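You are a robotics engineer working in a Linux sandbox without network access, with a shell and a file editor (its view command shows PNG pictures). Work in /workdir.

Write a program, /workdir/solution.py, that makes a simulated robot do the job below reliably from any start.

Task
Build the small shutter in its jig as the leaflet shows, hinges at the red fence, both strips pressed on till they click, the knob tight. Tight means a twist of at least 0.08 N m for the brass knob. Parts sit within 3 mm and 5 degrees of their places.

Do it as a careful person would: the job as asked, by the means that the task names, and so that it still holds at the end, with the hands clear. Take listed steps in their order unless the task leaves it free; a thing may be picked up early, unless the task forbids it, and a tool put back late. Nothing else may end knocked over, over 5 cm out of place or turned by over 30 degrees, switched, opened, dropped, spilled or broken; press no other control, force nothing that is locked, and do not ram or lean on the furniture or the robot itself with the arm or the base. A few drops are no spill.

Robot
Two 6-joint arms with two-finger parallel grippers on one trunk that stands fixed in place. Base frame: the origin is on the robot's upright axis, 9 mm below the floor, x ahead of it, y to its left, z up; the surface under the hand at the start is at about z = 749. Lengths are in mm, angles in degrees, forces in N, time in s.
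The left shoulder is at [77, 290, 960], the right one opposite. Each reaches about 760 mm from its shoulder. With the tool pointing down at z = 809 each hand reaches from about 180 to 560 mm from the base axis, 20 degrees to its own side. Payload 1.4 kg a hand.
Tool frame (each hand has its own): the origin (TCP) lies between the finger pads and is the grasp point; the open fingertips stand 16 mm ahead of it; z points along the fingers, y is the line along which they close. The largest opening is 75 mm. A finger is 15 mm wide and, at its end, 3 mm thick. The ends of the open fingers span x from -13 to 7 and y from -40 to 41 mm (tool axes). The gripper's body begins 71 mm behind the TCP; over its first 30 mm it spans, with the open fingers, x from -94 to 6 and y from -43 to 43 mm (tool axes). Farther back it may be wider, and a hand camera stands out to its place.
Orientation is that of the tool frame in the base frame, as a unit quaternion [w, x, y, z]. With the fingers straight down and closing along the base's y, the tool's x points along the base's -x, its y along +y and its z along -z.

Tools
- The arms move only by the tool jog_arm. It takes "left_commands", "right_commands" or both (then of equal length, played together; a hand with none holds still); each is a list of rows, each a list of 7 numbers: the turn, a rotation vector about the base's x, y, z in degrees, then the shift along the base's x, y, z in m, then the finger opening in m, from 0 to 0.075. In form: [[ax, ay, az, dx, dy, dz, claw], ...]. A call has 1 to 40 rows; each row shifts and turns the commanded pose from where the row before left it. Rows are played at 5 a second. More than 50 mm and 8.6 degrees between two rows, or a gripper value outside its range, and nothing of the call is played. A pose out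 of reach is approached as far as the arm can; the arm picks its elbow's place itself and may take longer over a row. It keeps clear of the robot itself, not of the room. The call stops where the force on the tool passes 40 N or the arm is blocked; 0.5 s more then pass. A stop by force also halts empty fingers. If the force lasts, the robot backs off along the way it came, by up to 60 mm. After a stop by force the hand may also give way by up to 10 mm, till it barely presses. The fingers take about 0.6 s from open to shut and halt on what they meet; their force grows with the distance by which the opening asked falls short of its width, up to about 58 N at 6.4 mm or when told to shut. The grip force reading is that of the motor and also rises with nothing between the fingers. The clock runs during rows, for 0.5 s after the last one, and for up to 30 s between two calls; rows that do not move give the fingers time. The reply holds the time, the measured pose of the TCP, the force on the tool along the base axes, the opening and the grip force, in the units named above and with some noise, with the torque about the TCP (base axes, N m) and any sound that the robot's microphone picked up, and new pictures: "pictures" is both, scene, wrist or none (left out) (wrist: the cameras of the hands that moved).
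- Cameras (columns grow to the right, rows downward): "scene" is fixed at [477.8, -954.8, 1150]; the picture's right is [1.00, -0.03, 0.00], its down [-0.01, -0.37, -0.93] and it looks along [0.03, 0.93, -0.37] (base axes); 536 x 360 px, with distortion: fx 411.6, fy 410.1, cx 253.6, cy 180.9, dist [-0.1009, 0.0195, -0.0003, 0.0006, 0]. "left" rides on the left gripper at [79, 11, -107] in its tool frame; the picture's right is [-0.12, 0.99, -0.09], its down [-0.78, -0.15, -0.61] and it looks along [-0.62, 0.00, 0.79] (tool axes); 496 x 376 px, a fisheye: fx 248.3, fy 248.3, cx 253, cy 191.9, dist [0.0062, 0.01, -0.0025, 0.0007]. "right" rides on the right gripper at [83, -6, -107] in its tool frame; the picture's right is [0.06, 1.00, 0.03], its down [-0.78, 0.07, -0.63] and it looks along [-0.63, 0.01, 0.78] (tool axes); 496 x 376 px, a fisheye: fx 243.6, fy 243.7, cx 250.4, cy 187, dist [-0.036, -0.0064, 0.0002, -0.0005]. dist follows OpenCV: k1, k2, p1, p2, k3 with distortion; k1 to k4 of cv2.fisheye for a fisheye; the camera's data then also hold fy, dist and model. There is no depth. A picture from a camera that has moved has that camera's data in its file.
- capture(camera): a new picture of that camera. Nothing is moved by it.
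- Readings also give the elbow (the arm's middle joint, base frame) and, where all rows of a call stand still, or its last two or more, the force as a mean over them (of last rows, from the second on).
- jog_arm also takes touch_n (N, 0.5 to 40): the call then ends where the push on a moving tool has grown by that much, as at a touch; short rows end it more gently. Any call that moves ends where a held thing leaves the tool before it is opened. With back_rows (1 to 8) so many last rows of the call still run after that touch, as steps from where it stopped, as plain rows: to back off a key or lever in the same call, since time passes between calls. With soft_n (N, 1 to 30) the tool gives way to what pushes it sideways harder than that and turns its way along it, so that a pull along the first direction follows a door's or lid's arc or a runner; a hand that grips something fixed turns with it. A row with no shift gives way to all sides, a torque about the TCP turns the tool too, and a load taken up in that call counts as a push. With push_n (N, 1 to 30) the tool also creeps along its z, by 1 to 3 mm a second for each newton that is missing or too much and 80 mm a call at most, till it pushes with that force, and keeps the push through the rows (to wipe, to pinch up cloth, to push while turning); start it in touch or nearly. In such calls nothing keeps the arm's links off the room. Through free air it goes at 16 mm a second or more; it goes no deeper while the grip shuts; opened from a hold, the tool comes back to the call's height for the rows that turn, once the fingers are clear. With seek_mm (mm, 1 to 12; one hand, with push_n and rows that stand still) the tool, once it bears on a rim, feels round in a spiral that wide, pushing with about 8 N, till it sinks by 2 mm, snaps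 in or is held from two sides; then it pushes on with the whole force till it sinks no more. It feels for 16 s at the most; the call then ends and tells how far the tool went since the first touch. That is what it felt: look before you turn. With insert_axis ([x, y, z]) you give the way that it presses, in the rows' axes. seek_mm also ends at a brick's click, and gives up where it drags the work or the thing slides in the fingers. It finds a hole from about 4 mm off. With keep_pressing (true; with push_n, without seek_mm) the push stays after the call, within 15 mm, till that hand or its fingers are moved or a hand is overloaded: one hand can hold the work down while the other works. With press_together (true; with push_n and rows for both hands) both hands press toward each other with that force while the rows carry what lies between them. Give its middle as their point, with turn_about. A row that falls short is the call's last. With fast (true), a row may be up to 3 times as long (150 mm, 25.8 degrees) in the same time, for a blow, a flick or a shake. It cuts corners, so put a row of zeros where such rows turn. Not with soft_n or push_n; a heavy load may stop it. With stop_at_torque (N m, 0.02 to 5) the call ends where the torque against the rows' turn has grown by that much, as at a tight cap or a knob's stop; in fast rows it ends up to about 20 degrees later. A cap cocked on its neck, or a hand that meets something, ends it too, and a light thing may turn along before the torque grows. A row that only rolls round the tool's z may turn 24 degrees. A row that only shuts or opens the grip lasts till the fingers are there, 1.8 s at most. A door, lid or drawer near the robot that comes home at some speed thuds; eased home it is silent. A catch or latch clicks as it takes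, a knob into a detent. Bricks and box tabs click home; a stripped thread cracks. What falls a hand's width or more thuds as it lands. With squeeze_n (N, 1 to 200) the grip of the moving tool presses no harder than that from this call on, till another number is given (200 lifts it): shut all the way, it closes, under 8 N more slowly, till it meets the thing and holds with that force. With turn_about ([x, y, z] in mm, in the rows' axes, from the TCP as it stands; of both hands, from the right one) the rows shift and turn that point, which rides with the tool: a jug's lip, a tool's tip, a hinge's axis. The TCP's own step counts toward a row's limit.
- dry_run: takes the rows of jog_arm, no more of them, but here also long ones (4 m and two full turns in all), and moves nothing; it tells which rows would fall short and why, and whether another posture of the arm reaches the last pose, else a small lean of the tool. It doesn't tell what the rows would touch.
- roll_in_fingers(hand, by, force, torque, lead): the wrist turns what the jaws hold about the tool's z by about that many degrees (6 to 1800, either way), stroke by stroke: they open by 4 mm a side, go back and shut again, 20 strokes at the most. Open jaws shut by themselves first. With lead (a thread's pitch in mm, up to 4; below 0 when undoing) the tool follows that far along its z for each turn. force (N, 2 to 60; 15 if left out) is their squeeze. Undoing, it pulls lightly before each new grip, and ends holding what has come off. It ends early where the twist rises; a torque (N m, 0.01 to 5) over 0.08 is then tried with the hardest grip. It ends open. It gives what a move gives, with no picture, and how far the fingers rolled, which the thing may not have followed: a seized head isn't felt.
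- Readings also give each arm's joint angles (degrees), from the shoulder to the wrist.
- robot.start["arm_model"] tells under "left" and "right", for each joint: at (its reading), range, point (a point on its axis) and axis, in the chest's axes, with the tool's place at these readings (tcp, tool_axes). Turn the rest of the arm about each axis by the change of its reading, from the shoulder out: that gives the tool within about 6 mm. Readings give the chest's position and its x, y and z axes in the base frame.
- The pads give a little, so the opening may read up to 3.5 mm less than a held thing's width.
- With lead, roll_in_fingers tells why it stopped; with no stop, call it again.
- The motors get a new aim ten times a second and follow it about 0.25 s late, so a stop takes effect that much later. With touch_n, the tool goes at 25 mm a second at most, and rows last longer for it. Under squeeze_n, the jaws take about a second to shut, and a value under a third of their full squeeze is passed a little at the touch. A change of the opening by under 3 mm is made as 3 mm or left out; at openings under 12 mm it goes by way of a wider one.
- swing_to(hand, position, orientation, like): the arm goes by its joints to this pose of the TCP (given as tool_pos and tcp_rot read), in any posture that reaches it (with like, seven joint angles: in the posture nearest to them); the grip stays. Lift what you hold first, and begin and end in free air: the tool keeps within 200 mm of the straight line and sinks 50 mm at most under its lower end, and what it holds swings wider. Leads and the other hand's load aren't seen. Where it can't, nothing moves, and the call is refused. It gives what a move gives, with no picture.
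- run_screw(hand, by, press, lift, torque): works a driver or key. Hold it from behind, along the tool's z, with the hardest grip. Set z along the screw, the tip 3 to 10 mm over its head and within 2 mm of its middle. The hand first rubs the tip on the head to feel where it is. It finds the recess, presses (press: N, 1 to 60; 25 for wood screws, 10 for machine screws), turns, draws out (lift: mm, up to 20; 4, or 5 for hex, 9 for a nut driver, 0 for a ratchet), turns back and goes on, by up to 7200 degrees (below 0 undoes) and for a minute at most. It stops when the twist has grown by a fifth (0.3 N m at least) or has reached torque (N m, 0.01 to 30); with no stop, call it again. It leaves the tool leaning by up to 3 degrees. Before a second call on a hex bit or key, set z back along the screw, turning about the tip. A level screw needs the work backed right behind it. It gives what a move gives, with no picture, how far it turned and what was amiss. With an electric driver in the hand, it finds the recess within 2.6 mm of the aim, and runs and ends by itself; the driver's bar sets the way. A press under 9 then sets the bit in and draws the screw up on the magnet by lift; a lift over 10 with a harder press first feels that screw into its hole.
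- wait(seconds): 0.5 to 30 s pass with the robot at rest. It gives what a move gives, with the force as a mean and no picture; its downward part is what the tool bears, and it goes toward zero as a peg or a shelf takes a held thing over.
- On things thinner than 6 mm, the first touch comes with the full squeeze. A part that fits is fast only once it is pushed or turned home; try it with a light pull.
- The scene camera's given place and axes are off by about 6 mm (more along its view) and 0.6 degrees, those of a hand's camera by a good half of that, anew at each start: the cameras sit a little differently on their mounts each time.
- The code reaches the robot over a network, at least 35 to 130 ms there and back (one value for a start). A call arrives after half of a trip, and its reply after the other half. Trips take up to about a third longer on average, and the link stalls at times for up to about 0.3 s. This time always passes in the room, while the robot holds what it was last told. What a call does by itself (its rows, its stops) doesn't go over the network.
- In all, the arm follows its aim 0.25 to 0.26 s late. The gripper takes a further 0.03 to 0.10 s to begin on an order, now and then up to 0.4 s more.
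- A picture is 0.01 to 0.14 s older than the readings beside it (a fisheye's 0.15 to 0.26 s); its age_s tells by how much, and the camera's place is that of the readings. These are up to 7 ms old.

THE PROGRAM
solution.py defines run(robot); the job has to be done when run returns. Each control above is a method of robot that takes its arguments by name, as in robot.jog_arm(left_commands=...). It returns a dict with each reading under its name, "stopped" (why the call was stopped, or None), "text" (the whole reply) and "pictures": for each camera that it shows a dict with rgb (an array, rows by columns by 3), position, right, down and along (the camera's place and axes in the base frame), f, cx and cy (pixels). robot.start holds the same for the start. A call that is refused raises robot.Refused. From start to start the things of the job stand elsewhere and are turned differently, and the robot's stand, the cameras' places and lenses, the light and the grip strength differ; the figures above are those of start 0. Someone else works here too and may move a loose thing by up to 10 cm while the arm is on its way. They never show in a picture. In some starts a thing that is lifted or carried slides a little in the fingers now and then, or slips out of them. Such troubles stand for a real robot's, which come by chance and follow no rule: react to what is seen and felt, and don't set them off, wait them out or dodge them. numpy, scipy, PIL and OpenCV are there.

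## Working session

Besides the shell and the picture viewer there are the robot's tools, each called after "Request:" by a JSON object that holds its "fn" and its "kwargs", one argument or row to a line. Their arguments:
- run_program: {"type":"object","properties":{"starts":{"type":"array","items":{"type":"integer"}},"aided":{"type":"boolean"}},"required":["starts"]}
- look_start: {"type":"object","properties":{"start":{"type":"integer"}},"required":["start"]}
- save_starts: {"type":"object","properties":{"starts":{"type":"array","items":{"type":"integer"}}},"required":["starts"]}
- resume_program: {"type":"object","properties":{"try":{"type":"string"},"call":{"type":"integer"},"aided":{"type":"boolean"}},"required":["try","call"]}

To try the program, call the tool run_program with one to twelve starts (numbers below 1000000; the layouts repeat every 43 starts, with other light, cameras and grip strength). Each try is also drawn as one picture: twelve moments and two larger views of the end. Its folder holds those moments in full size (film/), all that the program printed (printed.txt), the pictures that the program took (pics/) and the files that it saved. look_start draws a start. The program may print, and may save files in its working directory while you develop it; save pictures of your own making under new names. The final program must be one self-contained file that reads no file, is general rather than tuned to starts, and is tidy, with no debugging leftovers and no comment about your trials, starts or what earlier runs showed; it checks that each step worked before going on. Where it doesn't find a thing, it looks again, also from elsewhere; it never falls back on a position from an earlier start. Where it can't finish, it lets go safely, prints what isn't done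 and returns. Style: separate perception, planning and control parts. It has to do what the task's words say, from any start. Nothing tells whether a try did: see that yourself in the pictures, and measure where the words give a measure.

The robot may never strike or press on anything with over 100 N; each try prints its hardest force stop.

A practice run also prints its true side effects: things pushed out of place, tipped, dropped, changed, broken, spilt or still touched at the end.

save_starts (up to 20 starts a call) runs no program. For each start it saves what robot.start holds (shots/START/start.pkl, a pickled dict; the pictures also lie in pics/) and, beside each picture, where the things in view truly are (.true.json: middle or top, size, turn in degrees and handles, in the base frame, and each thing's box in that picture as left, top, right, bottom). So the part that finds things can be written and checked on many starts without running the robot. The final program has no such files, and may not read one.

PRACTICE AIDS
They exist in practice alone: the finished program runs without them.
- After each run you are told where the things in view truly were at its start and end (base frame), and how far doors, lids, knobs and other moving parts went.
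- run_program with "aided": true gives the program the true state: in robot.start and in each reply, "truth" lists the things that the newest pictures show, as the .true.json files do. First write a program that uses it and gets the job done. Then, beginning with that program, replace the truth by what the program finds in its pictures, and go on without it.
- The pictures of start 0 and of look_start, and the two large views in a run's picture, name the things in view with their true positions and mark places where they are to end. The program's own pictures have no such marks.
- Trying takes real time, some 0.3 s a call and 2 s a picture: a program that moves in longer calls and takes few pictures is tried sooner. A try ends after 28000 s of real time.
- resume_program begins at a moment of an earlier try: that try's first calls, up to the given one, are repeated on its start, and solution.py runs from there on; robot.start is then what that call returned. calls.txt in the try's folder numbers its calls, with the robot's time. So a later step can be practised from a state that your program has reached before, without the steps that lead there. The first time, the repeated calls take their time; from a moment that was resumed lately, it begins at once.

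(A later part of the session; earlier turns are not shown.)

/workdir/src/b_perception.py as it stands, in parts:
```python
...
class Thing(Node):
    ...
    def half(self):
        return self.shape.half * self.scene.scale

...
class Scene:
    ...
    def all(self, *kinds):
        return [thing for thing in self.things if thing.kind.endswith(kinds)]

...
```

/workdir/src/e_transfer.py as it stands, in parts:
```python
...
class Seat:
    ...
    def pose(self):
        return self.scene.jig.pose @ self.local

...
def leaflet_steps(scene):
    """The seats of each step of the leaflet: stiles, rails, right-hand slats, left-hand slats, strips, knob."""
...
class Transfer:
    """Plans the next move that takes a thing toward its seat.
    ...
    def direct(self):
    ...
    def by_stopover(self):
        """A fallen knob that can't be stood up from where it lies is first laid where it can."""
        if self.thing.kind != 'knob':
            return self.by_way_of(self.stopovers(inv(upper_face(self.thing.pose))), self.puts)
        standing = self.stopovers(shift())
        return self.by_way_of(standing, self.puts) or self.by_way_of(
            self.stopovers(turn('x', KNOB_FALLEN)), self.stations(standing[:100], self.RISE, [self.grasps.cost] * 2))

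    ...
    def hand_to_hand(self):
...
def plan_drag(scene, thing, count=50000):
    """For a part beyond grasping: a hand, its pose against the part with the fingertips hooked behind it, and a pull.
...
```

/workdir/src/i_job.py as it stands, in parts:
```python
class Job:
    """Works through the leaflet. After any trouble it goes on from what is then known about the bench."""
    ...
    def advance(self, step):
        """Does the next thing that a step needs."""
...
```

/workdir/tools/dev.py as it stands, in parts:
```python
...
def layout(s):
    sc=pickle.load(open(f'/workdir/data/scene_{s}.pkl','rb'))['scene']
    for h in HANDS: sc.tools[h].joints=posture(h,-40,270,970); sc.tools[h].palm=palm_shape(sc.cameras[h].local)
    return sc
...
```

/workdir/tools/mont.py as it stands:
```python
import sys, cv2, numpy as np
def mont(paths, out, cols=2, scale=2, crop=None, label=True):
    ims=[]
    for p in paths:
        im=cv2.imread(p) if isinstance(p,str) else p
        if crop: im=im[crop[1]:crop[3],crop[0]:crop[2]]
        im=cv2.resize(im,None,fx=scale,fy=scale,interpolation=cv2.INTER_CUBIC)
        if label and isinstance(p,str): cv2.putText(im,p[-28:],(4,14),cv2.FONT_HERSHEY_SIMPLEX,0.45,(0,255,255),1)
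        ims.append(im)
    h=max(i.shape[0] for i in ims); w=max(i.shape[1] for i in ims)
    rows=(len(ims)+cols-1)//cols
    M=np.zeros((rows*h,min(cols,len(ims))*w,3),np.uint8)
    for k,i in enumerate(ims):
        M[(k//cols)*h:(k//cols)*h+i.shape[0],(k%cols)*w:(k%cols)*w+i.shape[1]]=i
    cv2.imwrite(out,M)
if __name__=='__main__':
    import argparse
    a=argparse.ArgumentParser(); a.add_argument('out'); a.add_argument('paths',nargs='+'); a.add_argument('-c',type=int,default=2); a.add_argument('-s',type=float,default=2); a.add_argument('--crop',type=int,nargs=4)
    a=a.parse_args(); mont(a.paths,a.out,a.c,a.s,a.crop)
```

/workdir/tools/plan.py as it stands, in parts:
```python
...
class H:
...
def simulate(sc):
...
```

```bash
cd /workdir && cat src/h_handling.py src/i_job.py
```

```text
LYING, PUSHED = [1.0, 1.0, 0.15, 0.1, 0.05, 0.4], [7, 7, 0.15, 0.1, 0.05, 3]
STEADY, SLIPPED = [0.15, 0.03, 0.15, 0.1, 0.15, 0.03], [4, 0.03, 3, 0.3, 4, 0.03]
SEATED, ASKEW = [0.4, 0.3, 0.2, 0.3, 0.1, 0.1], [3, 3, 5, 5, 3, 2]


def clicked(arm):
    return 'snap' in arm.heard or 'click' in arm.heard


class Watch:
    """Looks at the thing being handled."""

    def __init__(self, scene, arms, survey):
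        self.scene, self.arms, self.survey, self.places = scene, arms, survey, []

    def post(self, hand, thing, poses, postures=()):
        """Brings a hand to a new place from where it sees a thing at the poses, past the other arm in the postures."""
        spine = np.outer([-1, -0.9, -0.5, 0, 0.5, 0.9, 1], [thing.half[0] + 8, 0, 0])
        points = np.vstack([apply(pose, spine) for pose in poses])
        route = self.survey.lookouts[hand].route(points, unlike=self.places, others=postures)
        if route:
            self.arms[hand].travel(route, OPEN)
            self.places.append(self.scene.cameras[hand].pose[:3, 3])
        return [hand] if route else []

    def views(self, hands, but):
        """New views, tied to the jig and to what sits in it."""
        scene, views = self.scene, [self.arms[hand].look() for hand in hands]
        fixed = [thing for thing in scene.known() if thing.parent is scene.jig and thing.kind not in FITTINGS]
        for view in views:
            matches = scene.track(view, [scene.jig] + [thing for thing in fixed if thing is not but])
            trace('fixed', view.hand, ' '.join('%d/%d' % (m.seen, m.total) for m in matches.values()))
        return views

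    def decide(self, views, thing, beliefs):
        """Fits saved beliefs about a thing to the views; keeps the first unless a later one is clearly better."""
        scene, best = self.scene, None
        for belief in beliefs:
            scene.restore(belief)
            was = thing.local
            match = sum((scene.track(view, [thing])[thing] for view in views), Match())
            trace('sight', thing.kind, match.counts.round(), to_twist(inv(was) @ thing.local))
            if not best or match.score > best[0].score + 3 + 0.06 * match.total and match.share > best[0].share + 0.02:
                best = match, scene.save()
        scene.restore(best[1])
        return best[0]

    def sight(self, thing, hands):
        """Looks whether a thing is near where it is believed to be. A held part whose ends aren't seen may have slid."""
        scene, views, beliefs = self.scene, self.views(hands, thing), []
        for spread in (STEADY, SLIPPED) if thing.held else (LYING, PUSHED):
            scene.loosen(thing, spread, thing.parent.pose if thing.held else level_frame(thing.pose))
            beliefs.append(scene.save())
        match = self.decide(views, thing, beliefs)
        if not (thing.held and match.long and match.ends_amiss):
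            return match
        for slid in np.outer(np.arange(10, 0.7 * thing.half[0], 10), (-1, 1)).ravel():
            scene.restore(beliefs[1])
            thing.local = thing.local @ shift(slid)
            beliefs.append(scene.save())
        return self.decide(views, thing, beliefs)

    def sits(self, thing, seat, hands):
        """Looks whether a part that was let go has come to sit in its seat; if it doesn't seem to, also from elsewhere."""
        scene, views, left_at = self.scene, [], inv(self.scene.jig.pose) @ thing.pose
        for hand in (None, hands[-1], hands[0]):
            if hand:
                self.survey.park(OTHER[hand])
            views += self.views(self.post(hand, thing, [seat.pose]) if hand else hands, thing)
            beliefs = []
            for local, spread in ((seat.resting, SEATED), (left_at, ASKEW)):
                scene.put(thing, scene.jig, local, spread)
                beliefs.append(scene.save())
            match = self.decide(views, thing, beliefs)
            trace('!' * bool(hand) + 'sits', seat.name, match.counts.round(), end_offsets(thing, scene.jig.pose @ seat.resting).ravel().round(1))
            if match.share > 0.45 and seat.holds(thing, thing.pose):
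                return True
        if match.share < 0.6:
            raise Lost(thing)
        return False


class Handling:
    """Takes, carries and puts things, with a look before and after each move."""
    TIGHT = 0.15

    def __init__(self, scene, arms, survey):
        self.scene, self.arms, self.survey, self.watch = scene, arms, survey, Watch(scene, arms, survey)

    def hover(self, hand, poses, opening=None):
        """Travels to the first of the tool poses that the arm can take freely, or else to the last.

        At full stretch, the higher of them are taken a little farther in.
        """
        arm, space, poses = self.arms[hand], Space(self.scene, hand), list(poses)
        inward = unit((SHOULDER[hand] - poses[-1][:3, 3]) * [1, 1, 0])
        for pose in poses:
            if not arm.tool.joints_for(pose)[2] > 48:
                pose = shift(*0.25 * inward * (pose - poses[-1])[2, 3]) @ pose
            joints = arm.tool.joints_for(pose)
            if joint_room(joints) > 1 and space.room(joints, opening, 8) >= 8:
                break
        arm.travel(space.route(arm.reaching(pose), opening), opening)

    def confirm(self, thing, hand):
        match = self.watch.sight(thing, [hand])
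        if match.ends_amiss or match.total > 8 and match.share < (0.6 if thing.kind == 'knob' else 0.5):
            raise Lost(thing)

    def feel(self, thing, hold):
        """Checks by the opening of the fingers that they have the thing."""
        gap = self.scene.tools[hold.hand].gap
        if not max(hold.width - 4.5 - 9 * (thing.kind == 'knob'), 1.5) < gap < hold.width + 2.5:
            trace('!gap', gap, hold.width)
            raise Lost(thing)

    def take(self, thing, hold):
        arm, leaning = self.arms[hold.hand], inv(thing.pose) @ hold.pose

        def tool(back=0.0):
            return thing.pose @ shift(*hold.way * back) @ leaning @ hold.grasp

        def short():
            return (inv(thing.pose) @ (arm.tool.pose - tool()))[:3, 3] @ hold.way

        self.survey.park(OTHER[hold.hand])
        self.hover(hold.hand, map(tool, (90, 60, hold.rise)), OPEN)
        self.confirm(thing, hold.hand)
        arm.settle(tool(hold.depth + 14), 2.5, 4, hold.opening)
        self.confirm(thing, hold.hand)
        arm.settle(tool(hold.depth + 9), 1.5)
        arm.glide(tool())
        trace('down', short(), to_twist(inv(tool()) @ arm.tool.pose))
        if 0.7 + 0.15 * hold.depth < abs(short()) < 9:
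            arm.settle(tool(), 2.5, 0.7 + 0.15 * hold.depth)
        if short() > 0.6 * hold.depth:
            trace('!short', short())
            raise Lost(thing)
        arm.grip(0)
        trace('gripped', arm.tool.gap, hold.width, to_twist(inv(tool()) @ arm.tool.pose))
        self.feel(thing, hold)
        rise = thing.pose[:3, :3] @ hold.way * hold.rise
        self.clasp(thing, hold, tool())
        arm.glide(shift(*rise) @ arm.tool.pose, stride=8)
        self.feel(thing, hold)

    def clasp(self, thing, hold, aimed):
        """Takes in that the fingers have shut on a thing, which centres it and turns it parallel to the pads."""
        scene, tool = self.scene, self.scene.tools[hold.hand]
        lean = norm(to_twist(inv(hold.tool(thing.pose)) @ aimed)[3:])
        scene.attach(thing, tool)
        thing.local = from_twist(to_twist(inv(tool.pose) @ aimed) * [1, 0, 1, 0, 1, 0]) @ inv(hold.grasp)
        scene.loosen(thing, [0.5, 0.4, 0.5 + lean / 8, 0.3, 0.7, 0.3], tool.pose)
        scene.loosen(thing, [0, 0, 0, 0.8 + lean / 4, 0, 0])

    def let_go(self, thing, hold, clear=14):
        arm = self.arms[hold.hand]
        arm.grip(hold.opening)
        arm.glide(shift(*thing.pose[:3, :3] @ hold.way * (hold.depth + clear)) @ arm.tool.pose, stride=8)

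    def pass_on(self, thing, giving, taking):
        giver, taker = self.arms[giving.hand], self.arms[taking.hand]
        self.survey.park(taking.hand)
        self.hover(giving.hand, [giving.tool(giving.pose)])
        giver.settle(giving.tool(giving.pose), 5, 5)
        self.hover(taking.hand, [taking.tool(thing.pose, Meeting.APPROACH)], taking.opening)
        self.feel(thing, giving)
        self.watch.sight(thing, [taking.hand, giving.hand])
        taker.settle(taking.tool(thing.pose, 30), 3)
        taker.glide(taking.tool(thing.pose), stride=5)
        taker.grip(0)
        trace('taken', taker.tool.gap, to_twist(inv(taking.tool(thing.pose)) @ taker.tool.pose))
        if abs(taker.tool.gap + 1 - taking.width) > 2.5:
            self.let_go(thing, taking, 30)
            raise Trouble('the %s was not passed on' % thing.kind)
        self.clasp(thing, taking, taking.tool(thing.pose))
        self.let_go(thing, giving, 30)
        self.scene.loosen(thing, [2, 0, 2, 0, 1.5, 0], taker.tool.pose)
        self.survey.park(giving.hand)
        self.feel(thing, taking)

    def set_down(self, thing, hold):
        scene, arm = self.scene, self.arms[hold.hand]
        self.survey.park(OTHER[hold.hand])
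        self.hover(hold.hand, [hold.tool(hold.pose, back) for back in (50, hold.rise)])
        self.feel(thing, hold)
        self.watch.sight(thing, [hold.hand])
        self.feel(thing, hold)
        arm.settle(shift(z=14) @ hold.pose @ inv(thing.local), 2.5)
        arm.glide(shift(z=-2) @ hold.pose @ inv(thing.local))
        trace('set down', to_twist(inv(hold.pose) @ thing.pose))
        scene.put(thing, scene.table, inv(scene.table.pose) @ hold.pose, np.zeros(6))
        scene.loosen(thing, [3, 3, 0.3, 0.1, 0.1, 1.5], level_frame(thing.pose))
        self.let_go(thing, hold)

    def drag(self, thing, plan):
        """Draws a part nearer with the fingertips hooked over its far edge."""
        arm = self.arms[plan.hand]
        self.survey.park(OTHER[plan.hand])
        self.hover(plan.hand, [shift(z=rise) @ thing.pose @ plan.touch for rise in (80, 50, 30)], 0)
        self.confirm(thing, plan.hand)
        arm.settle(shift(z=18) @ thing.pose @ plan.touch, 3)
        self.confirm(thing, plan.hand)
        touch, force = thing.pose @ plan.touch, np.array([0, 0, -2.5])
        arm.glide(touch)
        arm.glide(touch, force=force)
        arm.glide(shift(*plan.pull) @ touch, stride=6, force=force + 1.5 * unit(plan.pull))
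        trace('!dragged', plan.pull, (arm.tool.pose - touch)[:3, 3], arm.reply[plan.hand + '_contact_force'])
        thing.local = thing.local @ plan.outcome
        arm.rise(45)
        thing.found = False

    def line_up(self, thing, hold, seat, step, eyes):
        """Brings a held part to a pose against its seat."""
        for _ in range(4):
            self.arms[hold.hand].settle(seat.pose @ step @ inv(thing.local), 1.2)
            self.feel(thing, hold)
            self.watch.sight(thing, eyes)
            error = norm(end_offsets(thing, seat.pose @ step) * [1, 1, 0.2]).max()
            trace('lined', error, end_offsets(thing, seat.pose @ step).ravel(), self.scene.spread(thing, self.scene.jig))
            if error < 1.5:
                return
        if error > 3.5:
            raise Trouble('the %s could not be lined up' % seat.name)

    def lower(self, thing, arm, seat, way, eyes):
        """Lowers a part that is lined up into its seat, and tells whether it went in."""
        def tool(step, deeper=0.0):
            return seat.pose @ shift(z=-deeper) @ step @ inv(thing.local)

        def too_high():
            trace('inserted', end_offsets(thing, seat.pose @ way[-1]).ravel())
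            return end_offsets(thing, seat.pose @ way[-1])[:, 2].max()

        if seat.pegged:
            arm.glide(tool(way[0], seat.HOVER + 1))
            if not arm.feel_in(tool(way[0], seat.HOVER + 0.5)):
                return False
        arm.glide(*map(tool, way[1:]))
        for deeper in (2, 5):
            if too_high() > 2:
                arm.shake(arm.reaching(tool(way[-1], deeper)))
        self.watch.sight(thing, eyes)
        trace('in', seat.name, arm.hand, end_offsets(thing, seat.pose @ way[-1]).ravel().round(1))
        return too_high() < (7 if thing.kind == 'knob' else 4.5)

    def insert(self, thing, hold, seat):
        scene, arm, alike = self.scene, self.arms[hold.hand], symmetries(thing.kind)
        lean, turned = divmod(hold.which, len(alike))
        way = seat.way_in(seat.leans[lean])
        scene.relabel(thing, inv(alike[turned]))
        hold.way, arm.heard = np.array([0, 0, 1]), ''
        self.survey.park(OTHER[hold.hand])
        self.hover(hold.hand, [seat.pose @ way[0] @ shift(z=back) @ inv(thing.local) for back in (25, 12, 0)])
        self.feel(thing, hold)
        lowest = arm.reaching(seat.pose @ way[-1] @ inv(thing.local))
        eyes = self.watch.post(OTHER[hold.hand], thing, [thing.pose, seat.pose], [lowest]) + [hold.hand]
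        self.watch.sight(thing, eyes)
        self.line_up(thing, hold, seat, way[0], eyes)
        if not self.lower(thing, arm, seat, way, eyes):
            arm.glide(seat.pose @ way[0] @ inv(thing.local), stride=5)
            scene.loosen(thing, np.multiply(SLIPPED, 0.5), arm.tool.pose)
            raise Trouble("the %s didn't go in" % seat.name)
        scene.attach(thing, scene.table)
        self.let_go(thing, hold)
        self.hover(hold.hand, [shift(z=rise) @ arm.tool.pose for rise in (70, 45, 20, 0)], OPEN)
        if not self.watch.sits(thing, seat, eyes):
            scene.attach(thing, scene.table)
            raise Trouble('the %s sits askew' % seat.name)
        self.accept(thing, seat, 'strip' in seat.kind and clicked(arm))

    def accept(self, thing, seat, fast=False):
        self.scene.attach(thing, self.scene.jig)
        self.scene.constrain(thing, self.scene.jig, seat.resting, SEATED)
        seat.thing, seat.fast = thing, fast

    def press(self, seat, opening=15):
        """Presses on the middle of a strip, harder and harder, till it clicks."""
        plan = plan_press(self.scene, seat, opening)
        if not plan:
            raise Trouble("the %s can't be reached to press it" % seat.name)
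        arm, touch = self.arms[plan[0]], plan[1]
        self.survey.park(OTHER[arm.hand])
        self.hover(arm.hand, [seat.pose @ shift(z=rise) @ touch for rise in (60, 40, 30)], OPEN)
        self.watch.views([arm.hand], None)
        arm.settle(seat.pose @ shift(z=18) @ touch, 2, opening=opening)
        arm.glide(seat.pose @ touch)
        arm.heard = ''
        for force in (14, 22, 30, 38):
            arm.push(np.array([0, 0, -force]))
            seat.fast = clicked(arm)
            if seat.fast:
                break
        trace('!pressed', seat.name, force, seat.fast)
        arm.rise(30)
        if not seat.fast:
            raise Trouble("the %s didn't click" % seat.name)

    def stroke(self, arm, poses, friction, warily):
        """Turns the knob through the poses, in small steps once it is stiff. Gives the twist that it then bears, or 0."""
        stiff = []
        while len(poses) and len(stiff) < 5:
            count = 1 if stiff or warily else 5
            twist, poses = arm.twist(poses[:count]) - friction, poses[count:]
            if arm.reply['stopped']:
                break
            stiff = stiff + [twist] if twist > self.TIGHT / 2 else []
        trace('stroke', np.round(stiff, 2))
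        return np.mean(stiff[-4:]) if len(stiff) > 2 else 0

    def tighten(self, seat, opening=46):
        """Screws the knob down stroke by stroke, till it bears enough twist beyond the friction of the bare wrist.

        The fingers squeeze so lightly that they slip before the thread is harmed, and harder only if they slip too soon.
        """
        hand, stroke = plan_stroke(self.scene, seat, opening)
        if len(stroke) < 8:
            raise Trouble("the knob can't be reached to turn it")
        arm, squeeze, warily = self.arms[hand], 20, False
        self.survey.park(OTHER[hand])
        self.hover(hand, [seat.pose @ shift(z=rise) @ stroke[0] for rise in (60, 40, 25)], OPEN)
        self.watch.views([hand], seat.thing)
        poses = seat.pose @ stroke
        arm.settle(shift(z=20) @ poses[0], 3, opening=opening)
        arm.settle(poses[0], 2, 2)
        friction = np.mean([arm.twist(leg) for leg in np.array_split(poses[1:], 7)])
        for _ in range(500 // len(poses)):
            arm.travel([arm.reaching(pose) for pose in poses[norm((poses - arm.tool.pose)[:, :3, 0]).argmin()::-1]])
            arm.settle(poses[0], 1.5, 2)
            if abs(arm.grip(0, squeeze) - 2 * seat.thing.half[0]) > 10:
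                raise Lost(seat.thing)
            twist = self.stroke(arm, poses[1:], friction, warily)
            tight, warily, squeeze = twist > self.TIGHT, arm.reply['stopped'], min(squeeze + 12 * (twist > 0), 56)
            arm.grip(opening)
            if tight:
                break
        trace('!tightened', hand, len(stroke), _, friction, squeeze, twist)
        arm.rise(25)
        self.hover(hand, [shift(z=rise) @ arm.tool.pose for rise in (40, 20, 0)], OPEN)
        seat.fast = tight
        seat.fast = self.watch.sits(seat.thing, seat, [hand]) and tight
        if not seat.fast:
            raise Trouble("the knob didn't come tight")

    def abandon(self, thing):
        """Lowers a held thing onto whatever is below it and lets go."""
        arm = self.arms[thing.parent.hand]
        space, low = Space(self.scene, arm.hand), arm.tool.pose
        for pose in shift(z=-np.arange(0, 350, 2)) @ low:
            joints = arm.tool.joints_for(pose)
            if joint_room(joints) < 0 or space.room(joints, enough=1) < 0:
                break
            low = pose
        arm.glide(low, stride=8)
        self.scene.attach(thing, self.scene.table)
        arm.grip(arm.tool.gap + 14)
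        arm.rise(50)

    def back_off(self):
        """Lifts each hand that is close to something."""
        for hand, arm in self.arms.items():
            if Space(self.scene, hand).room(arm.tool.joints, enough=12) < 12:
                arm.rise(40)


class Job:
    """Works through the leaflet. After any trouble it goes on from what is then known about the bench."""
    MOVES_PER_PART = 16

    def __init__(self, robot):
        self.robot, self.scene = robot, Scene(robot.start)
        self.arms = {hand: Arm(robot, self.scene, hand) for hand in HANDS}
        self.survey = Survey(self.scene, self.arms, robot.start)
        self.handling = Handling(self.scene, self.arms, self.survey)
        self.steps = leaflet_steps(self.scene)
        self.seats = [seat for step in self.steps for seat in step]
        self.misses = self.misses_at_grasp = 0
        self.overturned = []

    def build(self):
        self.survey.find_kit()
        for step in self.steps:
            self.misses = 0
            for _ in range(self.MOVES_PER_PART * len(step)):
                if all(seat.done for seat in step):
                    break
                self.attempt(self.advance, step)
            else:
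                raise Trouble('too many tries at one step')

    def attempt(self, action, *arguments):
        try:
            action(*arguments)
        except (Trouble, self.robot.Refused) as trouble:
            trace('!trouble', trouble)
            self.misses += 1
            for thing in self.scene.known():
                if thing is getattr(trouble, 'thing', None) or thing.held and thing.parent.gap < 1.5:
                    self.forget(thing)
            for arm in self.arms.values():
                if arm.opening == 0 and all(thing.parent is not arm.tool for thing in self.scene.things):
                    arm.grip(arm.tool.gap + 14)
            self.handling.back_off()

    def forget(self, thing):
        self.scene.attach(thing, self.scene.table)
        thing.found = False
        for seat in self.seats:
            if seat.thing is thing:
                seat.thing, seat.fast = None, False

    def recover(self, thing, step):
        """Finds a thing again. It may have fallen into a seat, and stays there if that is one of this step's."""
        seats = [seat for seat in self.seats if seat.kind == thing.kind and not seat.thing]
        self.survey.search(thing, [thing.pose] + [self.scene.jig.pose @ seat.resting for seat in seats])
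        if thing.kind.endswith(('rail', 'slat', 'strip')) and (thing.pose[2, 2] < 0) != (thing in self.overturned):
            self.scene.relabel(thing, turn('x', 180))
        for seat, symmetry in itertools.product(seats, symmetries(thing.kind)):
            if seat in step and seat.holds(thing, thing.pose @ symmetry):
                self.scene.relabel(thing, symmetry)
                return self.handling.accept(thing, seat)

    def in_the_way(self, thing):
        """Whether a loose thing lies in or on the jig."""
        jig = self.scene.jig
        return (np.abs((inv(jig.pose) @ thing.pose)[:2, 3]) < jig.half[:2]).all()

    def advance(self, step):
        """Does the next thing that a step needs."""
        for thing in self.scene.things:
            if not thing.found:
                return self.recover(thing, step)
        for seat in step:
            if seat.thing and not seat.done:
                return self.handling.tighten(seat) if seat.kind == 'knob' else self.handling.press(seat)
        seated = [seat.thing for seat in self.seats]
        pairs = [(thing, seat) for seat in step if not seat.thing
                 for thing in self.scene.all(seat.kind) if thing not in seated]
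        knob = self.scene.all('knob')[0], self.seats[-1]
        held = [pair for pair in pairs + [knob] if pair[0].held]
        if knob not in pairs and held in ([], [knob]):
            transfer = Transfer(self.scene, *knob)
            move = (held or self.in_the_way(knob[0]) or not transfer.direct()) and transfer.by_stopover()
            if move:
                return self.make(move)
        regrasp = held and self.misses - self.misses_at_grasp == 3
        moves = [Transfer(self.scene, *pair, self.misses).best(regrasp) for pair in held or pairs]
        trace('moves', [round(m.cost, 1) if m else None for m in moves])
        if any(moves):
            return self.make(min(filter(None, moves), key=lambda move: (not self.in_the_way(move.thing), move.cost)))
        if held:
            raise Trouble('nowhere to put the %s' % held[0][0].kind)
        drags = [plan_drag(self.scene, thing) for thing in {thing for thing, _ in pairs}]
        if not any(drags):
            raise Trouble('the %s is out of reach' % pairs[0][0].kind)
        drag = min(filter(None, drags), key=lambda plan: plan.cost)
        return self.handling.drag(drag.thing, drag)

    def make(self, move):
        trace('move', move.thing.kind, move.cost, move.thing.held, move.take.hand, move.put.hand, bool(move.passing), move.seated)
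        if move.passing or not move.thing.held:
            self.misses_at_grasp, self.handling.watch.places = self.misses, []
        if not move.thing.held:
            self.handling.take(move.thing, move.take)
        elif move.passing:
            self.handling.pass_on(move.thing, *move.passing)
        elif move.seated:
            self.handling.insert(move.thing, move.put, move.seat)
        else:
            self.handling.set_down(move.thing, move.put)

    def inspect(self):
        """Takes a last look at the work. A part that isn't seen in its seat doesn't count."""
        scene, watch = self.scene, self.handling.watch
        things = [seat.thing for seat in self.seats if seat.thing]
        matches = dict.fromkeys(things, Match())
        for hand in HANDS * bool(things):
            if watch.post(hand, scene.jig, [scene.jig.pose @ shift(y=y) for y in (-STILE_Y, STILE_Y)]):
                seen = scene.track(self.arms[hand].look(), [scene.jig] + things)
                matches = {thing: match + seen[thing] for thing, match in matches.items()}
            self.survey.park(hand)
        trace('inspected', ' '.join('%d/%d' % (m.seen, m.total) for m in matches.values()))
        for thing, match in matches.items():
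            if match.total > (130 if 'stile' in thing.kind else 30) and match.share < 0.25:
                self.forget(thing)

    def finish(self):
        """Leaves the hands empty and clear of the work, and tells what isn't done."""
        for thing in self.scene.things:
            if thing.held:
                self.attempt(self.handling.abandon, thing)
        self.attempt(self.inspect)
        for hand in HANDS * 2:
            self.attempt(self.survey.park, hand)
        undone = [seat.name for seat in self.seats if not seat.done]
        print('Not done: %s.' % ', '.join(undone) if undone else 'The shutter is built.')


def run(robot):
    job = Job(robot)
    try:
        job.build()
    except (Trouble, robot.Refused) as trouble:
        print('Giving up: %s.' % trouble)
    job.finish()
```

```bash
cd /workdir && (timeout 570 python3 tools/plan.py $(seq 0 19) > /tmp/p1.txt 2>&1 &  timeout 570 python3 tools/plan.py $(seq 20 39) > /tmp/p2.txt 2>&1; wait); cat /tmp/p1.txt /tmp/p2.txt
```

```text
0 kn7_hi4 st12_st5 cr1 cr6 sl13 sl20> sl6 sl5 sl4 sl3 sl2 sl2 th1 tw3 kn1 stroke31 30s
1 kn9_st1 hi8_hi1 cr2 cr5 sl4 sl3 sl2 sl2 sl2 sl1 sl1 sl1 th2 tw9_tw6 kn1 stroke32 19s
2 kn10_hi9_hi1 st22_st10 cr1 cr5 sl6 sl5 sl5 sl3 sl5 sl4 sl4 sl3 th8 tw19_tw10 kn1 stroke32 22s
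3 kn6_st6_st1 hi14_hi3 cr1 cr7 sl11 sl6 sl5 sl3 sl3 sl2 sl1 sl1 th2 tw3 kn1 stroke31 39s
4 hi1 st4 cr1 DRAG98 cr8_cr1 sl3 sl6 sl7 sl12 sl10 sl9 sl5 sl5 tw1 th1 kn1 stroke32 31s
5 hi4 st9_st2 cr1 cr4 sl3 sl3 sl3 sl2 sl2 sl2 sl2 sl2 th1 tw2 kn1 stroke29 11s
6 kn7_st6_st1 hi6 cr1 cr7 sl6 sl4 sl3 sl3 sl2 sl2 sl2 sl1 th1 tw2 kn1 stroke32 23s
7 hi1 st1 cr1 cr10_cr1 sl2 sl2 sl2 sl19 sl7 sl4 sl4 sl3 tw1 th1 kn1 stroke26 28s
8 kn7_st7_st1 hi10_hi4 cr1 cr11_cr1 sl5 sl8 sl11 sl12 sl4 sl3 sl3 sl3 th4 tw10 kn1 stroke31 31s
9 hi1 st1 cr1 cr7 sl2 sl3 sl9 sl10 sl10 sl5 sl5 sl4 tw1 th1 kn1 stroke29 51s
10 kn7_st6_st1 hi7_hi1 cr3 DRAG68 cr9 sl8 sl6 sl5 sl4 sl4 sl3 sl2 sl2 tw1 th1 kn1 stroke31 27s
11 kn38_st7_st2 hi10 cr1 cr7 sl5 sl4 sl3 sl3 sl2 sl2 sl1 sl1 th4 tw10 kn4 stroke31 13s
12 kn9_st7_st2 hi11_hi5 cr1 cr13_cr1 sl30> sl20 sl7 sl5 sl4 sl3 sl3 sl2 th5 tw11 kn1 stroke31 53s
13 kn11_hi6 st11_st7 cr1 cr7 sl4 sl3 sl3 sl3 sl2 sl2 sl1 sl1 th7 tw11_tw7 kn1 stroke32 18s
14 kn9_st7_st3 hi20 cr1 cr7 sl9 sl8 sl6 sl4 sl3 sl3 sl2 sl2 th2 tw16_tw12 kn1 stroke32 23s
15 hi3 st9_st3 cr10 DRAG46 DRAG50 cr17> sl7 sl8 sl10 sl9 sl8 sl7 sl6 sl5 th1 tw3 kn6_kn1 stroke31 86s
17 hi5 st6_st1 cr1 DRAG51 cr12_cr1 sl3 sl3 sl2 sl2 sl1 sl1 sl1 sl1 th1 tw1 kn1 stroke32 16s
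18 st2 hi2 cr1 cr20_cr3 sl2 sl2 sl8 sl6 sl5 sl3 sl3 sl2 tw1 th1 kn1 stroke27 24s
20 hi6_hi1 st6 cr1 cr6 sl2 sl2 sl2 sl1 sl1 sl1 sl1 sl1 th1 tw3 kn2 stroke32 9s
21 kn9_st8_st3 hi11_hi5 cr1 cr8 sl6 sl5 sl4 sl4 sl3 sl2 sl2 sl2 th4 tw9_tw5 kn1 stroke31 20s
22 kn9_st7_st2 hi12_hi3 cr1 cr10_cr1 sl5 sl4 sl3 sl3 sl2 sl2 sl1 sl1 th1 tw7 kn1 stroke31 24s
23 hi2 st4 cr4 DRAG140 cr12> sl2 sl2 sl3 sl4 sl6 sl7 sl9 sl7 th2 tw2 kn6_kn1 stroke32 44s
24 st6_st1 hi15 cr1 cr14 sl3 sl10 sl8 sl5 sl4 sl4 sl3 sl2 th1 tw1 kn1 stroke32 23s
25 kn6_hi6 st10_st5 cr1 DRAG140 cr12_cr10 sl12 sl7 sl5 sl4 sl3 sl3 sl2 sl2 th1 tw2 kn1 stroke32 56s
26 hi1 st6_st1 cr1 cr5 sl5 sl3 sl3 sl2 sl2 sl1 sl1 sl1 th1 tw2 kn3 stroke24 8s
27 kn17_st1 hi3 cr4 DRAG60 !!!!!!!!! FAILED 63s
28 kn15_st8_st2 hi21_hi12 cr1 DRAG54 cr11_cr1 sl6 sl5 sl4 sl3 sl3 sl2 sl2 sl2 th3 tw13_tw11 kn1 stroke31 20s
29 kn8_st6_st1 hi10_hi4 cr8 DRAG84 cr9 sl8 sl6 sl5 sl5 sl4 sl3 sl3 sl2 th1 tw3 kn1 stroke31 31s
30 hi2 st3 cr2 cr11_cr1 sl2 sl3 sl6 sl9 sl7 sl6 sl5 sl4 th1 tw1 kn2 stroke32 44s
31 st1 hi6_hi1 cr1 cr7 sl3 sl15 sl4 sl3 sl3 sl2 sl2 sl2 tw1 th1 kn6_kn1 stroke32 40s
32 kn12_st1 hi3 cr1 cr9 sl11 sl7 sl6 sl4 sl3 sl3 sl2 sl2 th2 tw4 kn1 stroke32 41s
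33 hi1 st2 cr2 cr13_cr1 sl1 sl1 sl2 sl4 sl24> sl36x>x> sl10 sl7 tw1 th2 kn2 stroke31 24s
34 hi2 st4 cr1 cr9_cr1 sl37x>FLIP sl22 sl16 sl9 sl5 sl4 sl3 sl3 tw1 th4 kn1 stroke7 25s
35 kn8_st8_st3 hi16_hi5 DRAG78 cr3 !!DRAG28 cr14> sl7 sl9 sl12 sl9 sl9 sl7 sl7 sl5 th4 tw9 kn1 stroke31 67s
```

```bash
cd /workdir && (timeout 570 python3 tools/plan.py 19 36 37 38 39 > /tmp/p1.txt 2>&1 & cat > /tmp/t.py <<'EOF'
import sys; sys.argv=sys.argv[:1]
exec(open('/workdir/tools/plan.py').read().split("if __name__")[0])
for seed in range(4):
    sc=layout(27); sc.random=np.random.default_rng(seed); t0=time.time(); print(simulate(sc),time.time()-t0,flush=True)
EOF
timeout 570 python3 /tmp/t.py > /tmp/p2.txt 2>&1; wait); cat /tmp/p1.txt /tmp/p2.txt; ls -la data/scene_27.pkl; grep -n "drag\|move " runs/036_start27/printed.txt | head -30
```

```text
19 st6_st1 hi6_hi1 cr1 cr12_cr1 sl9 sl6 sl5 sl4 sl3 sl3 sl2 sl2 tw1 th1 kn2 stroke32 26s
36 kn8_st1 hi7 cr2 cr11_cr1 sl11 sl9 sl7 sl6 sl5 sl4 sl3 sl3 th1 tw8 kn1 stroke31 38s
37 kn7_hi3 st11_st6 cr1 cr4 sl6 sl4 sl4 sl3 sl3 sl3 sl2 sl2 th1 tw3 kn1 stroke32 21s
38 hi2 st10_st4 cr2 cr5 sl5 sl4 sl3 sl3 sl2 sl2 sl2 sl2 th2 tw2 kn4 stroke31 10s
39 kn7_st2 hi4 cr1 !!!!!!!!!! FAILED 73s
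kn17_st1 hi3 cr4 DRAG40 !!!!!!!!! FAILED 43.69877791404724
kn17_st1 hi3 cr4 DRAG25 DRAG37 cr13> sl5 sl7 sl13 sl10 sl8 sl7 sl6 sl5 th1 tw3 kn4 stroke31 81.42447471618652
kn17_st1 hi3 cr4 DRAG29 DRAG30 cr13> sl5 sl7 sl13 sl10 sl8 sl7 sl6 sl5 th1 tw3 kn4 stroke31 78.72645163536072
kn17_st1 hi3 cr4 DRAG27 DRAG27 cr13> sl5 sl7 sl13 sl10 sl8 sl7 sl6 sl5 th1 tw3 kn4 stroke31 77.89116859436035
-rw-r--r-- 1 agent agent 2507874 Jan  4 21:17 data/scene_27.pkl
```

```bash
cd /workdir && cat > /tmp/t.py <<'EOF'
import sys; sys.argv=sys.argv[:1]
exec(open('/workdir/tools/plan.py').read().split("if __name__")[0])
sc=layout(39)
j=Job.__new__(Job); j.scene=sc; j.handling=h=H(sc); j.steps=leaflet_steps(sc); j.seats=sum(j.steps,[]); j.misses=j.misses_at_grasp=0
while not all(s.done for s in j.steps[0]): j.advance(j.steps[0])
while not any(s.done for s in j.steps[1]): j.advance(j.steps[1])
seat=[s for s in j.steps[1] if not s.done][0]; th=[t for t in sc.all('cross rail') if t.parent is not sc.jig][0]
print(th.pose.round(2), seat.pose.round(2))
for t in sc.things: print(t.kind,t.pose[:3,3].round(),np.degrees(np.arctan2(t.pose[1,0],t.pose[0,0])).round(),t.half.round())
tr=Transfer(sc,th,seat)
print([np.isfinite(s.cost).sum() for s in tr.takes+tr.puts])
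t0=time.time(); print(tr.direct(),time.time()-t0)
print([np.isfinite(s.cost).sum() for s in tr.takes+tr.puts])
t0=time.time(); print(tr.by_stopover(),time.time()-t0)
print([np.isfinite(s.cost).sum() for s in tr.takes+tr.puts])
t0=time.time(); print(tr.hand_to_hand(),time.time()-t0)
print([np.isfinite(s.cost).sum() for s in tr.takes+tr.puts])
t0=time.time(); print(plan_drag(sc,th),time.time()-t0)
EOF
timeout 570 python3 /tmp/t.py; ls -la data/scene_39.pkl data/scene_38.pkl data/scene_28.pkl; cat tools/pl.py
```

```text
[[  0.68  -0.74   0.   741.8 ]
 [  0.74   0.68   0.   279.36]
 [ -0.    -0.     1.   749.5 ]
 [  0.     0.     0.     1.  ]] [[   0.98   -0.22   -0.    462.37]
 [   0.22    0.98    0.   -166.82]
 [   0.     -0.      1.    774.17]
 [   0.      0.      0.      1.  ]]
hinged stile [513. -11. 767.] -78.0 [158.  16.  15.]
studded stile [351. -47. 767.] -78.0 [158.  16.  15.]
cross rail [742. 279. 750.] 47.0 [99. 16.  8.]
two-hole strip [ 509. -386.  759.] 7.0 [158.  16.   4.]
three-hole strip [ 526. -454.  759.] -1.0 [158.  16.   4.]
slat [341. 216. 762.] 25.0 [75.  3. 14.]
knob [384. 186. 755.] -168.0 [14. 14. 13.]
jig [432. -29. 742.] -78.0 [170. 111.   0.]
rack [294. 317. 742.] 25.0 [ 49. 120.   0.]
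rest [ 518. -420.  742.] 7.0 [116.  58.   0.]
leaflet [709.   8. 742.] -80.0 [237.   0.   0.]
cross rail [401. 109. 774.] 12.0 [99. 16.  8.]
slat [328. 244. 762.] 25.0 [75.  3. 14.]
slat [315. 272. 762.] 25.0 [75.  3. 14.]
slat [302. 300. 762.] 25.0 [75.  3. 14.]
slat [289. 328. 762.] 25.0 [75.  3. 14.]
slat [276. 356. 762.] 25.0 [75.  3. 14.]
slat [263. 383. 762.] 25.0 [75.  3. 14.]
slat [250. 411. 762.] 25.0 [75.  3. 14.]
[np.int64(7), np.int64(0), np.int64(0), np.int64(252)]
None 4.124641418457031e-05
[np.int64(7), np.int64(0), np.int64(0), np.int64(252)]
None 1.1045527458190918
[np.int64(0), np.int64(0), np.int64(0), np.int64(252)]
None 0.023650407791137695
[np.int64(0), np.int64(0), np.int64(0), np.int64(252)]
None 4.898232936859131
-rw-r--r-- 1 agent agent 2508077 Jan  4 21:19 data/scene_28.pkl
-rw-r--r-- 1 agent agent 2509660 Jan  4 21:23 data/scene_38.pkl
-rw-r--r-- 1 agent agent 2509084 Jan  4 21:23 data/scene_39.pkl
"""pl.py run[:a:b] ...: top-down colour plan with known things"""
exec(open('/workdir/tools/dev.py').read())
ims=[]
for arg in sys.argv[1:]:
    name,*ab=arg.split(':'); R=Run(name)
    last=int(ab[1]) if ab else max(int(l.split('|')[0]) for l in open(R.dir+'/trace.txt') if '!survey' in l)
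    V=R.views(int(ab[0]) if ab else 0,last); sc=R.after(last); reach=int(ab[4]) if len(ab)>4 else 620
    mid=[float(x) for x in ab[2:4]] if len(ab)>2 else apply(sc.jig.pose,[0,80,0])
    P=[Plan(sc,V,mid,reach,10,lambda v:np.log(v.picture['rgb'][...,c].astype(np.float32)+12)) for c in (2,1,0)]
    im=np.exp(np.dstack([p.coolness for p in P])); im=np.uint8((im/np.percentile(im,98)*255).clip(0,255))
    cv2.drawContours(im,cv2.findContours(np.uint8(Finder(sc).unexplained(P[0].points)),cv2.RETR_LIST,cv2.CHAIN_APPROX_SIMPLE)[0],-1,(255,0,255),1)
    if len(ab)<3: im=im[:,100:400]
    ims.append(np.ascontiguousarray(im.transpose(1,0,2)[::-1,::-1]))
mont(ims,'/workdir/view/o.png',int(os.environ.get('C',2)),float(os.environ.get('K',1.5)))
```

```bash
cd /workdir && cat src/d_planning.py
```

```text
# ======================================================================================================================
# Planning: free ways, places to look from, grasps, and how a part gets to its seat
# ======================================================================================================================

TRUNK = link_shape((-150, 135), (-410, 410), (300, 1040))
WALL = [link_shape((-1100, -655), (-600, 900), (0, 135)), link_shape((-1100, -740), (-600, 900), (0, 900))]
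FINGERS_DOWN = turn('y', 180)


def posture(hand, inward, reach, height, tilt=0.0, lean=0.0, roll=0.0):
    """Joint angles that put the fingers, pointing about down, at polar coordinates around the arm's first axis."""
    swing = inward * (-1 if hand == 'left' else 1)
    return backward(hand, shift(*SHOULDER[hand][:2]) @ turn('z', swing) @ shift(reach, 0, height)
                    @ turn('y', 180 - tilt) @ turn('x', lean) @ turn('z', roll))


def between(hand, start, goal, stride, angle):
    """Postures on the straight way in joint space, without the start, at most this far apart."""
    places = forward(hand, np.linspace(start, goal, 9))[:, :3, 3]
    count = max(8 * norm(np.diff(places, axis=0)).max() / stride, np.abs(goal - start).sum() / angle / 1.6, 1)
    return list(np.linspace(start, goal, int(np.ceil(count)) + 1)[1:])


class Body:
    """A shape at a pose, ready for distance tests."""

    def __init__(self, shape, pose, padding=0.0):
        self.shape, self.pose, self.back, self.padding = shape, pose, inv(pose), padding
        self.points = apply(pose, shape.points)
        self.low, self.high = self.points.min(0) - padding, self.points.max(0) + padding

    def room(self, other, enough):
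        """The distance to another body, if that is less than enough."""
        if max((self.low - other.high).max(), (other.low - self.high).max()) > enough:
            return enough
        padding = self.padding + other.padding
        for one, two in ((self, other), (other, self)):
            points, reach = apply(two.back, one.points), max(enough + padding, 0)
            points = points[((points > two.shape.low - reach) & (points < two.shape.high + reach)).all(1)]
            if len(points):
                enough = min(enough, two.shape.distance(points).min() - padding)
        return enough


def padded_arm(tool, joints, gap, extra=0.0):
    bodies = tool.arm_bodies(tool.frames_at(joints), gap)
    return [Body(*body, padding + extra) for body, padding in zip(bodies, (0, 0, 4, 10, 10))]


class Space:
    """What one arm, with the thing that it holds, has to keep clear of."""
    MARGIN = 16.0

    def __init__(self, scene, hand, without=(), alone=False):
        self.hand, self.tool, self.floor = hand, scene.tools[hand], scene.table.pose[2, 3]
        other = scene.tools[OTHER[hand]]
        things = [thing for thing in scene.known() if thing not in without]
        self.held = [thing for thing in things if thing.parent is self.tool]
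        self.bodies = [Body(*thing.body(), 3 * (thing.kind == 'leaflet')) for thing in things if thing not in self.held]
        self.bodies.append(Body(TRUNK, shift(), -self.MARGIN))
        if scene.jig.found:
            self.bodies += [Body(shape, scene.jig.pose, -self.MARGIN) for shape in WALL]
        if not alone:
            self.bodies += padded_arm(other, other.joints, other.gap, 20)

    def room_for(self, bodies, enough, floor=True):
        if floor:
            enough = min(enough, *[body.low[2] - self.floor for body in bodies])
        for body, obstacle in itertools.product(bodies, self.bodies):
            enough = body.room(obstacle, enough)
        return enough

    def room(self, joints, gap=None, enough=MARGIN, floor=True):
        arm = padded_arm(self.tool, joints, self.tool.gap if gap is None else gap)
        held = [Body(*thing.body(arm[2].pose @ thing.local)) for thing in self.held]
        return self.room_for(arm + held, min(enough, body_room(arm[2].pose) + self.MARGIN), floor)

    def route(self, goal, gap=None):
        """Postures that lead freely from where the arm is to the goal, or None."""
        start = self.tool.joints
        ends = [(forward(self.hand, end)[:3, 3], self.room(end, gap) - 3) for end in (start, goal)]

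        def free(one, two):
            for joints in between(self.hand, one, two, 22, 7):
                place = forward(self.hand, joints)[:3, 3]
                needed = min(self.MARGIN, *[room + 0.2 * norm(place - end) for end, room in ends])
                if self.room(joints, gap, needed) < needed:
                    return False
            return True

        def withdrawn(joints, up, out=0):
            change = [out if self.hand == 'left' else -out, -up, 0, up, 0, 0]
            return np.clip(joints + change, JOINT_LOW + 3, JOINT_HIGH - 3)

        def tucked(joints):
            return np.r_[joints[0], 15, 82, 72, 0, joints[5]]

        middle = (start + goal) / 2
        for detour in ([], [withdrawn(middle, 6)], [withdrawn(middle, 14)], [withdrawn(start, 7), withdrawn(goal, 7)],
                       [withdrawn(start, 3, 15), withdrawn(goal, 3, 15)], [tucked(middle)], [tucked(start), tucked(goal)]):
            stops = [start, *detour, goal]
            if all(map(free, stops, stops[1:])):
                return stops[1:]
        random, trees = np.random.default_rng(0), ([[start]], [[goal]])
        for k in range(300):
            tree, other = trees[k % 2], trees[1 - k % 2]
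            branch = tree[random.integers(len(tree))]
            stop = withdrawn(random.normal(0.8 * branch[-1] + 0.2 * tucked(branch[-1]), [14, 8, 8, 12, 12, 20]), 0)
            if free(branch[-1], stop):
                tree.append(branch + [stop])
                nearest = min(other, key=lambda twig: norm(twig[-1] - stop))
                if free(stop, nearest[-1]):
                    return (tree[-1] + nearest[::-1])[::-1 if k % 2 else 1][1:]
        return None


class Lookout:
    """Chooses postures from which a hand's camera sees given points well."""

    def __init__(self, scene, hand):
        self.scene, self.hand = scene, hand
        drawn = np.random.default_rng(0).uniform([-60, 200, 800, -25, -25, -105], [85, 560, 1040, 35, 25, 105], (9000, 6))
        postures = posture(hand, *drawn.T)
        self.postures = postures[joint_room(postures) > 5]
        mount = scene.cameras[hand].local
        self.cameras = forward(hand, self.postures) @ mount
        field = scene.lenses[hand].clear_field(scene.tools[hand].hand_bodies(inv(mount), OPEN))
        self.field = ((cv2.distanceTransform(field, cv2.DIST_L2, 3) - 6) / 30).clip(0, 1)

    def worth(self, cameras, points):
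        """How well each of the cameras sees each of the points: about 1 from 300 mm straight above."""
        rays = points - cameras[:, None, :3, 3]
        clear = resample(self.field, self.scene.lenses[self.hand].project(rays @ cameras[:, :3, :3]), cv2.INTER_NEAREST)
        return clear * unit(rays)[..., 2] ** 2 * 300 / norm(rays).clip(170)

    def route(self, points, weights=1.0, unlike=(), others=()):
        """The way to the best free posture, or None.

        Its camera is away from the places in unlike, and it leaves room for the other arm's postures in others.
        While a thing's place isn't known, it stays high above the bench.
        """
        worth = self.worth(self.cameras, points) ** 0.5 * weights
        worth *= 1 - np.abs(self.postures - self.scene.tools[self.hand].joints).sum(1, keepdims=True) / 2000
        for place in unlike:
            worth *= (norm(self.cameras[:, None, :3, 3] - place) / 90).clip(0.5, 1)
        space, other = Space(self.scene, self.hand), self.scene.tools[OTHER[self.hand]]
        space.floor += 45 * (self.scene.known() != self.scene.things)
        for joints in others:
            space.bodies += padded_arm(other, joints, other.gap, 20)
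        free = []
        for k in np.argsort(-worth.sum(1))[:min(1500, np.count_nonzero(worth.sum(1)))]:
            if len(free) < 25 and space.room(self.postures[k], OPEN, 35) >= 35:
                eye = self.cameras[k, :3, 3]
                for shape, pose in other.bodies():
                    hidden, along = shape.cast(apply(inv(pose), eye), (points - eye) @ pose[:3, :3])[:2]
                    worth[k, hidden[along < 1]] = 0
                free.append(k)
        routes = (space.route(self.postures[k], OPEN) for k in sorted(free, key=lambda k: -worth[k].sum())[:4])
        return next(filter(None, routes), None)
```

```bash
cd /workdir && cat tools/dev.py | head -120; grep -n "leaflet" src/a_geometry.py src/b_perception.py | head -30; ls shots/39 shots/39/pics
```

```text
import os; os.environ["OPENBLAS_NUM_THREADS"]="1"
import sys,glob,pickle,time,os
sys.path.insert(0,'/workdir/tools')
for _f in sorted(glob.glob('/workdir/src/[a-x]_*.py')): exec(compile(open(_f).read(),_f,'exec'))
from mont import mont
np.set_printoptions(precision=2,suppress=True,linewidth=170)
def survey_views(path):
    log=pickle.load(open(path,'rb')); st=log[0][1]; V=[]
    def mk(h,r,p): return View(h,p,{k:read_joints(k,r) for k in HANDS},{k:r[k+'_finger_gap'] for k in HANDS})
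    V=[mk(h,st,st['pictures'][h]) for h in HANDS]
    for e in log[1:]:
        if e[0]=='go': r=e[4]
        if e[0]=='shot': V.append(mk(e[1],r,e[4]['pictures'][e[1]]))
    return st,V
def overlay(sc,v,things=None,k=2,text=''):
    sv=sc.save(); e=sc.outline(v,things or sc.known()); sc.restore(sv)
    im=cv2.resize(v.picture['rgb'][...,::-1],None,fx=k,fy=k,interpolation=cv2.INTER_CUBIC)
    cv2.drawContours(im,cv2.findContours(cv2.resize(v.clear,None,fx=k,fy=k),cv2.RETR_LIST,cv2.CHAIN_APPROX_SIMPLE)[0],-1,(255,0,255),1)
    if len(e.pixels):
        o,s=v.steps_across(e,e.pixels); ok=((np.abs(o)<1.1)&(s>0)).any(1)
        for p,g in zip(e.pixels,ok): cv2.circle(im,tuple(np.round(((p+.5)*k-.5)*4).astype(int)),5,(255,0,0) if g else (0,0,255),-1,cv2.LINE_AA,2)
    cv2.putText(im,text,(4,16),0,.55,(0,255,255),2)
    return im
def yaw(T): return np.degrees(np.arctan2(T[1,0],T[0,0]))
def rectify(sc,v,T,xr,yr,k=4,grid=10):
    a,b=np.meshgrid(np.arange(xr[0],xr[1],1/k),np.arange(yr[1],yr[0],-1/k)); cam=sc.enter(v)
    im=resample(np.ascontiguousarray(v.picture['rgb'][...,::-1]),sc.lenses[v.hand].project(apply(inv(cam)@T,np.dstack([a,b,0*a])*sc.scale)),cv2.INTER_CUBIC)
    for x in range(-1000,1000,grid):
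        for y in range(-1000,1000,grid):
            i,j=int(round((yr[1]-y)*k)),int(round((x-xr[0])*k))
            if 0<=i<im.shape[0] and 0<=j<im.shape[1]:
                big=x%(5*grid)==0 and y%(5*grid)==0; cv2.circle(im,(j,i),2 if big else 1,(0,0,255) if big else (255,0,0),-1)
                if big: cv2.putText(im,f'{x},{y}',(j+3,i-3),0,.4,(0,255,255))
    return im

def trace(*a): pass
def alltruth(s):
    log=pickle.load(open(f'/workdir/runs/010_start{s}/log.pkl','rb')); T={}
    for e in log:
        for t in e[-1].get('truth',[]): T[(t['name'],tuple(t['centre']))]=t
    return list(T.values())
import json
def unsnap(sc,d):
    sc.scale=d['scale']; sc.doubt=_grow(sc,d['doubt'].astype(float)); sc.grey=d['grey']; sc.bench=d.get('bench')
    for n,f in zip(sc.nodes,d['nodes']):
        vars(n).update(f); n.parent=None if f['parent'] is None else sc.nodes[f['parent']]
        if isinstance(n,Tool): n.local=np.pad(n.local,(0,21-len(n.local)))
    sc.all('leaflet')[0].shape=leaflet_shape(d['leaflet']); return sc
class Run:
    def __init__(s,name):
        s.dir=sorted(glob.glob(f'/workdir/runs/*{name}'))[-1]; vars(s).update(pickle.load(open(s.dir+'/log.pkl','rb')))
    def scene(s,call=None):
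        return unsnap(Scene(s.start), s.end if call is None else [x for x in s.shots if x[0]>=call][0][2])
    def after(s,call):
        return unsnap(Scene(s.start), s.snaps.get(call,s.end))
    def view(s,call):
        call,h,_=[x for x in s.shots if x[0]>=call][0]
        r=[c[2] for c in s.calls[:call] if 'time_s' in c[2]]; r=r[-1] if r else s.start
        f=sorted(glob.glob(f'{s.dir}/pics/*.png'),key=lambda f:int(os.path.basename(f).split('_')[0]))[-len(s.shots):][[x[0] for x in s.shots].index(call)]; assert h in f; p=json.load(open(f[:-3]+'json')); p['rgb']=cv2.imread(f)[...,::-1].copy()
        v=View(h,p,{k:read_joints(k,r) for k in HANDS},{k:r[k+'_finger_gap'] for k in HANDS}); v.call=call; return v
    def views(s,a=0,b=1e9):
        V=[View(h,s.start['pictures'][h],{k:read_joints(k,s.start) for k in HANDS},dict.fromkeys(HANDS,75.)) for h in HANDS] if a==0 else []
        for v in V: v.call=0
        return V+[s.view(x[0]) for x in s.shots if a<=x[0]<=b]

def _grow(sc,P):
    if len(P)<len(sc.doubt):
        for t in sc.tools.values(): P=np.insert(np.insert(P,[t.block.stop-3]*3,0,0),[t.block.stop-3]*3,0,1)
    return P
def layout(s):
    sc=pickle.load(open(f'/workdir/data/scene_{s}.pkl','rb'))['scene']
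    for h in HANDS: sc.tools[h].joints=posture(h,-40,270,970); sc.tools[h].palm=palm_shape(sc.cameras[h].local)
    return sc
def topview(sc,extra=(),box=(150,950,-650,650),k=.62,text=''):
    im=np.full((int((box[1]-box[0])*k),int((box[3]-box[2])*k),3),255,np.uint8)
    px=lambda P:np.int32(np.c_[box[3]-P[:,1],box[1]-P[:,0]]*k)
    for h in HANDS:
        for r in (486,600,700): cv2.circle(im,tuple(map(int,px(SHOULDER[h][None])[0])),int(r*k),(220,220,220))
    for B,col in (([t.body() for t in sc.known()],(0,120,0)),(extra,(0,0,255))):
        for sh,T in B:
            for c in sh.corners: cv2.polylines(im,[cv2.convexHull(px(apply(T,c)))],True,col)
    cv2.putText(im,text,(4,16),0,.55,(255,0,0),2); return im
def seated(sc):
    S=[s for st in leaflet_steps(sc) for s in st]
    for s in S:
        for t in sc.all(s.kind):
            if t.parent is sc.jig and s.holds(t,t.pose): s.thing=t
    return S
src/a_geometry.py:318:def leaflet_shape(half_width):
src/a_geometry.py:367:    'leaflet': leaflet_shape(340),
src/b_perception.py:509:FITTINGS = ('jig', 'rack', 'rest', 'leaflet')
shots/39:
pics
start.pkl

shots/39/pics:
000_left.json
000_left.png
000_left.true.json
000_right.json
000_right.png
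000_right.true.json
000_scene.json
000_scene.png
000_scene.true.json
```

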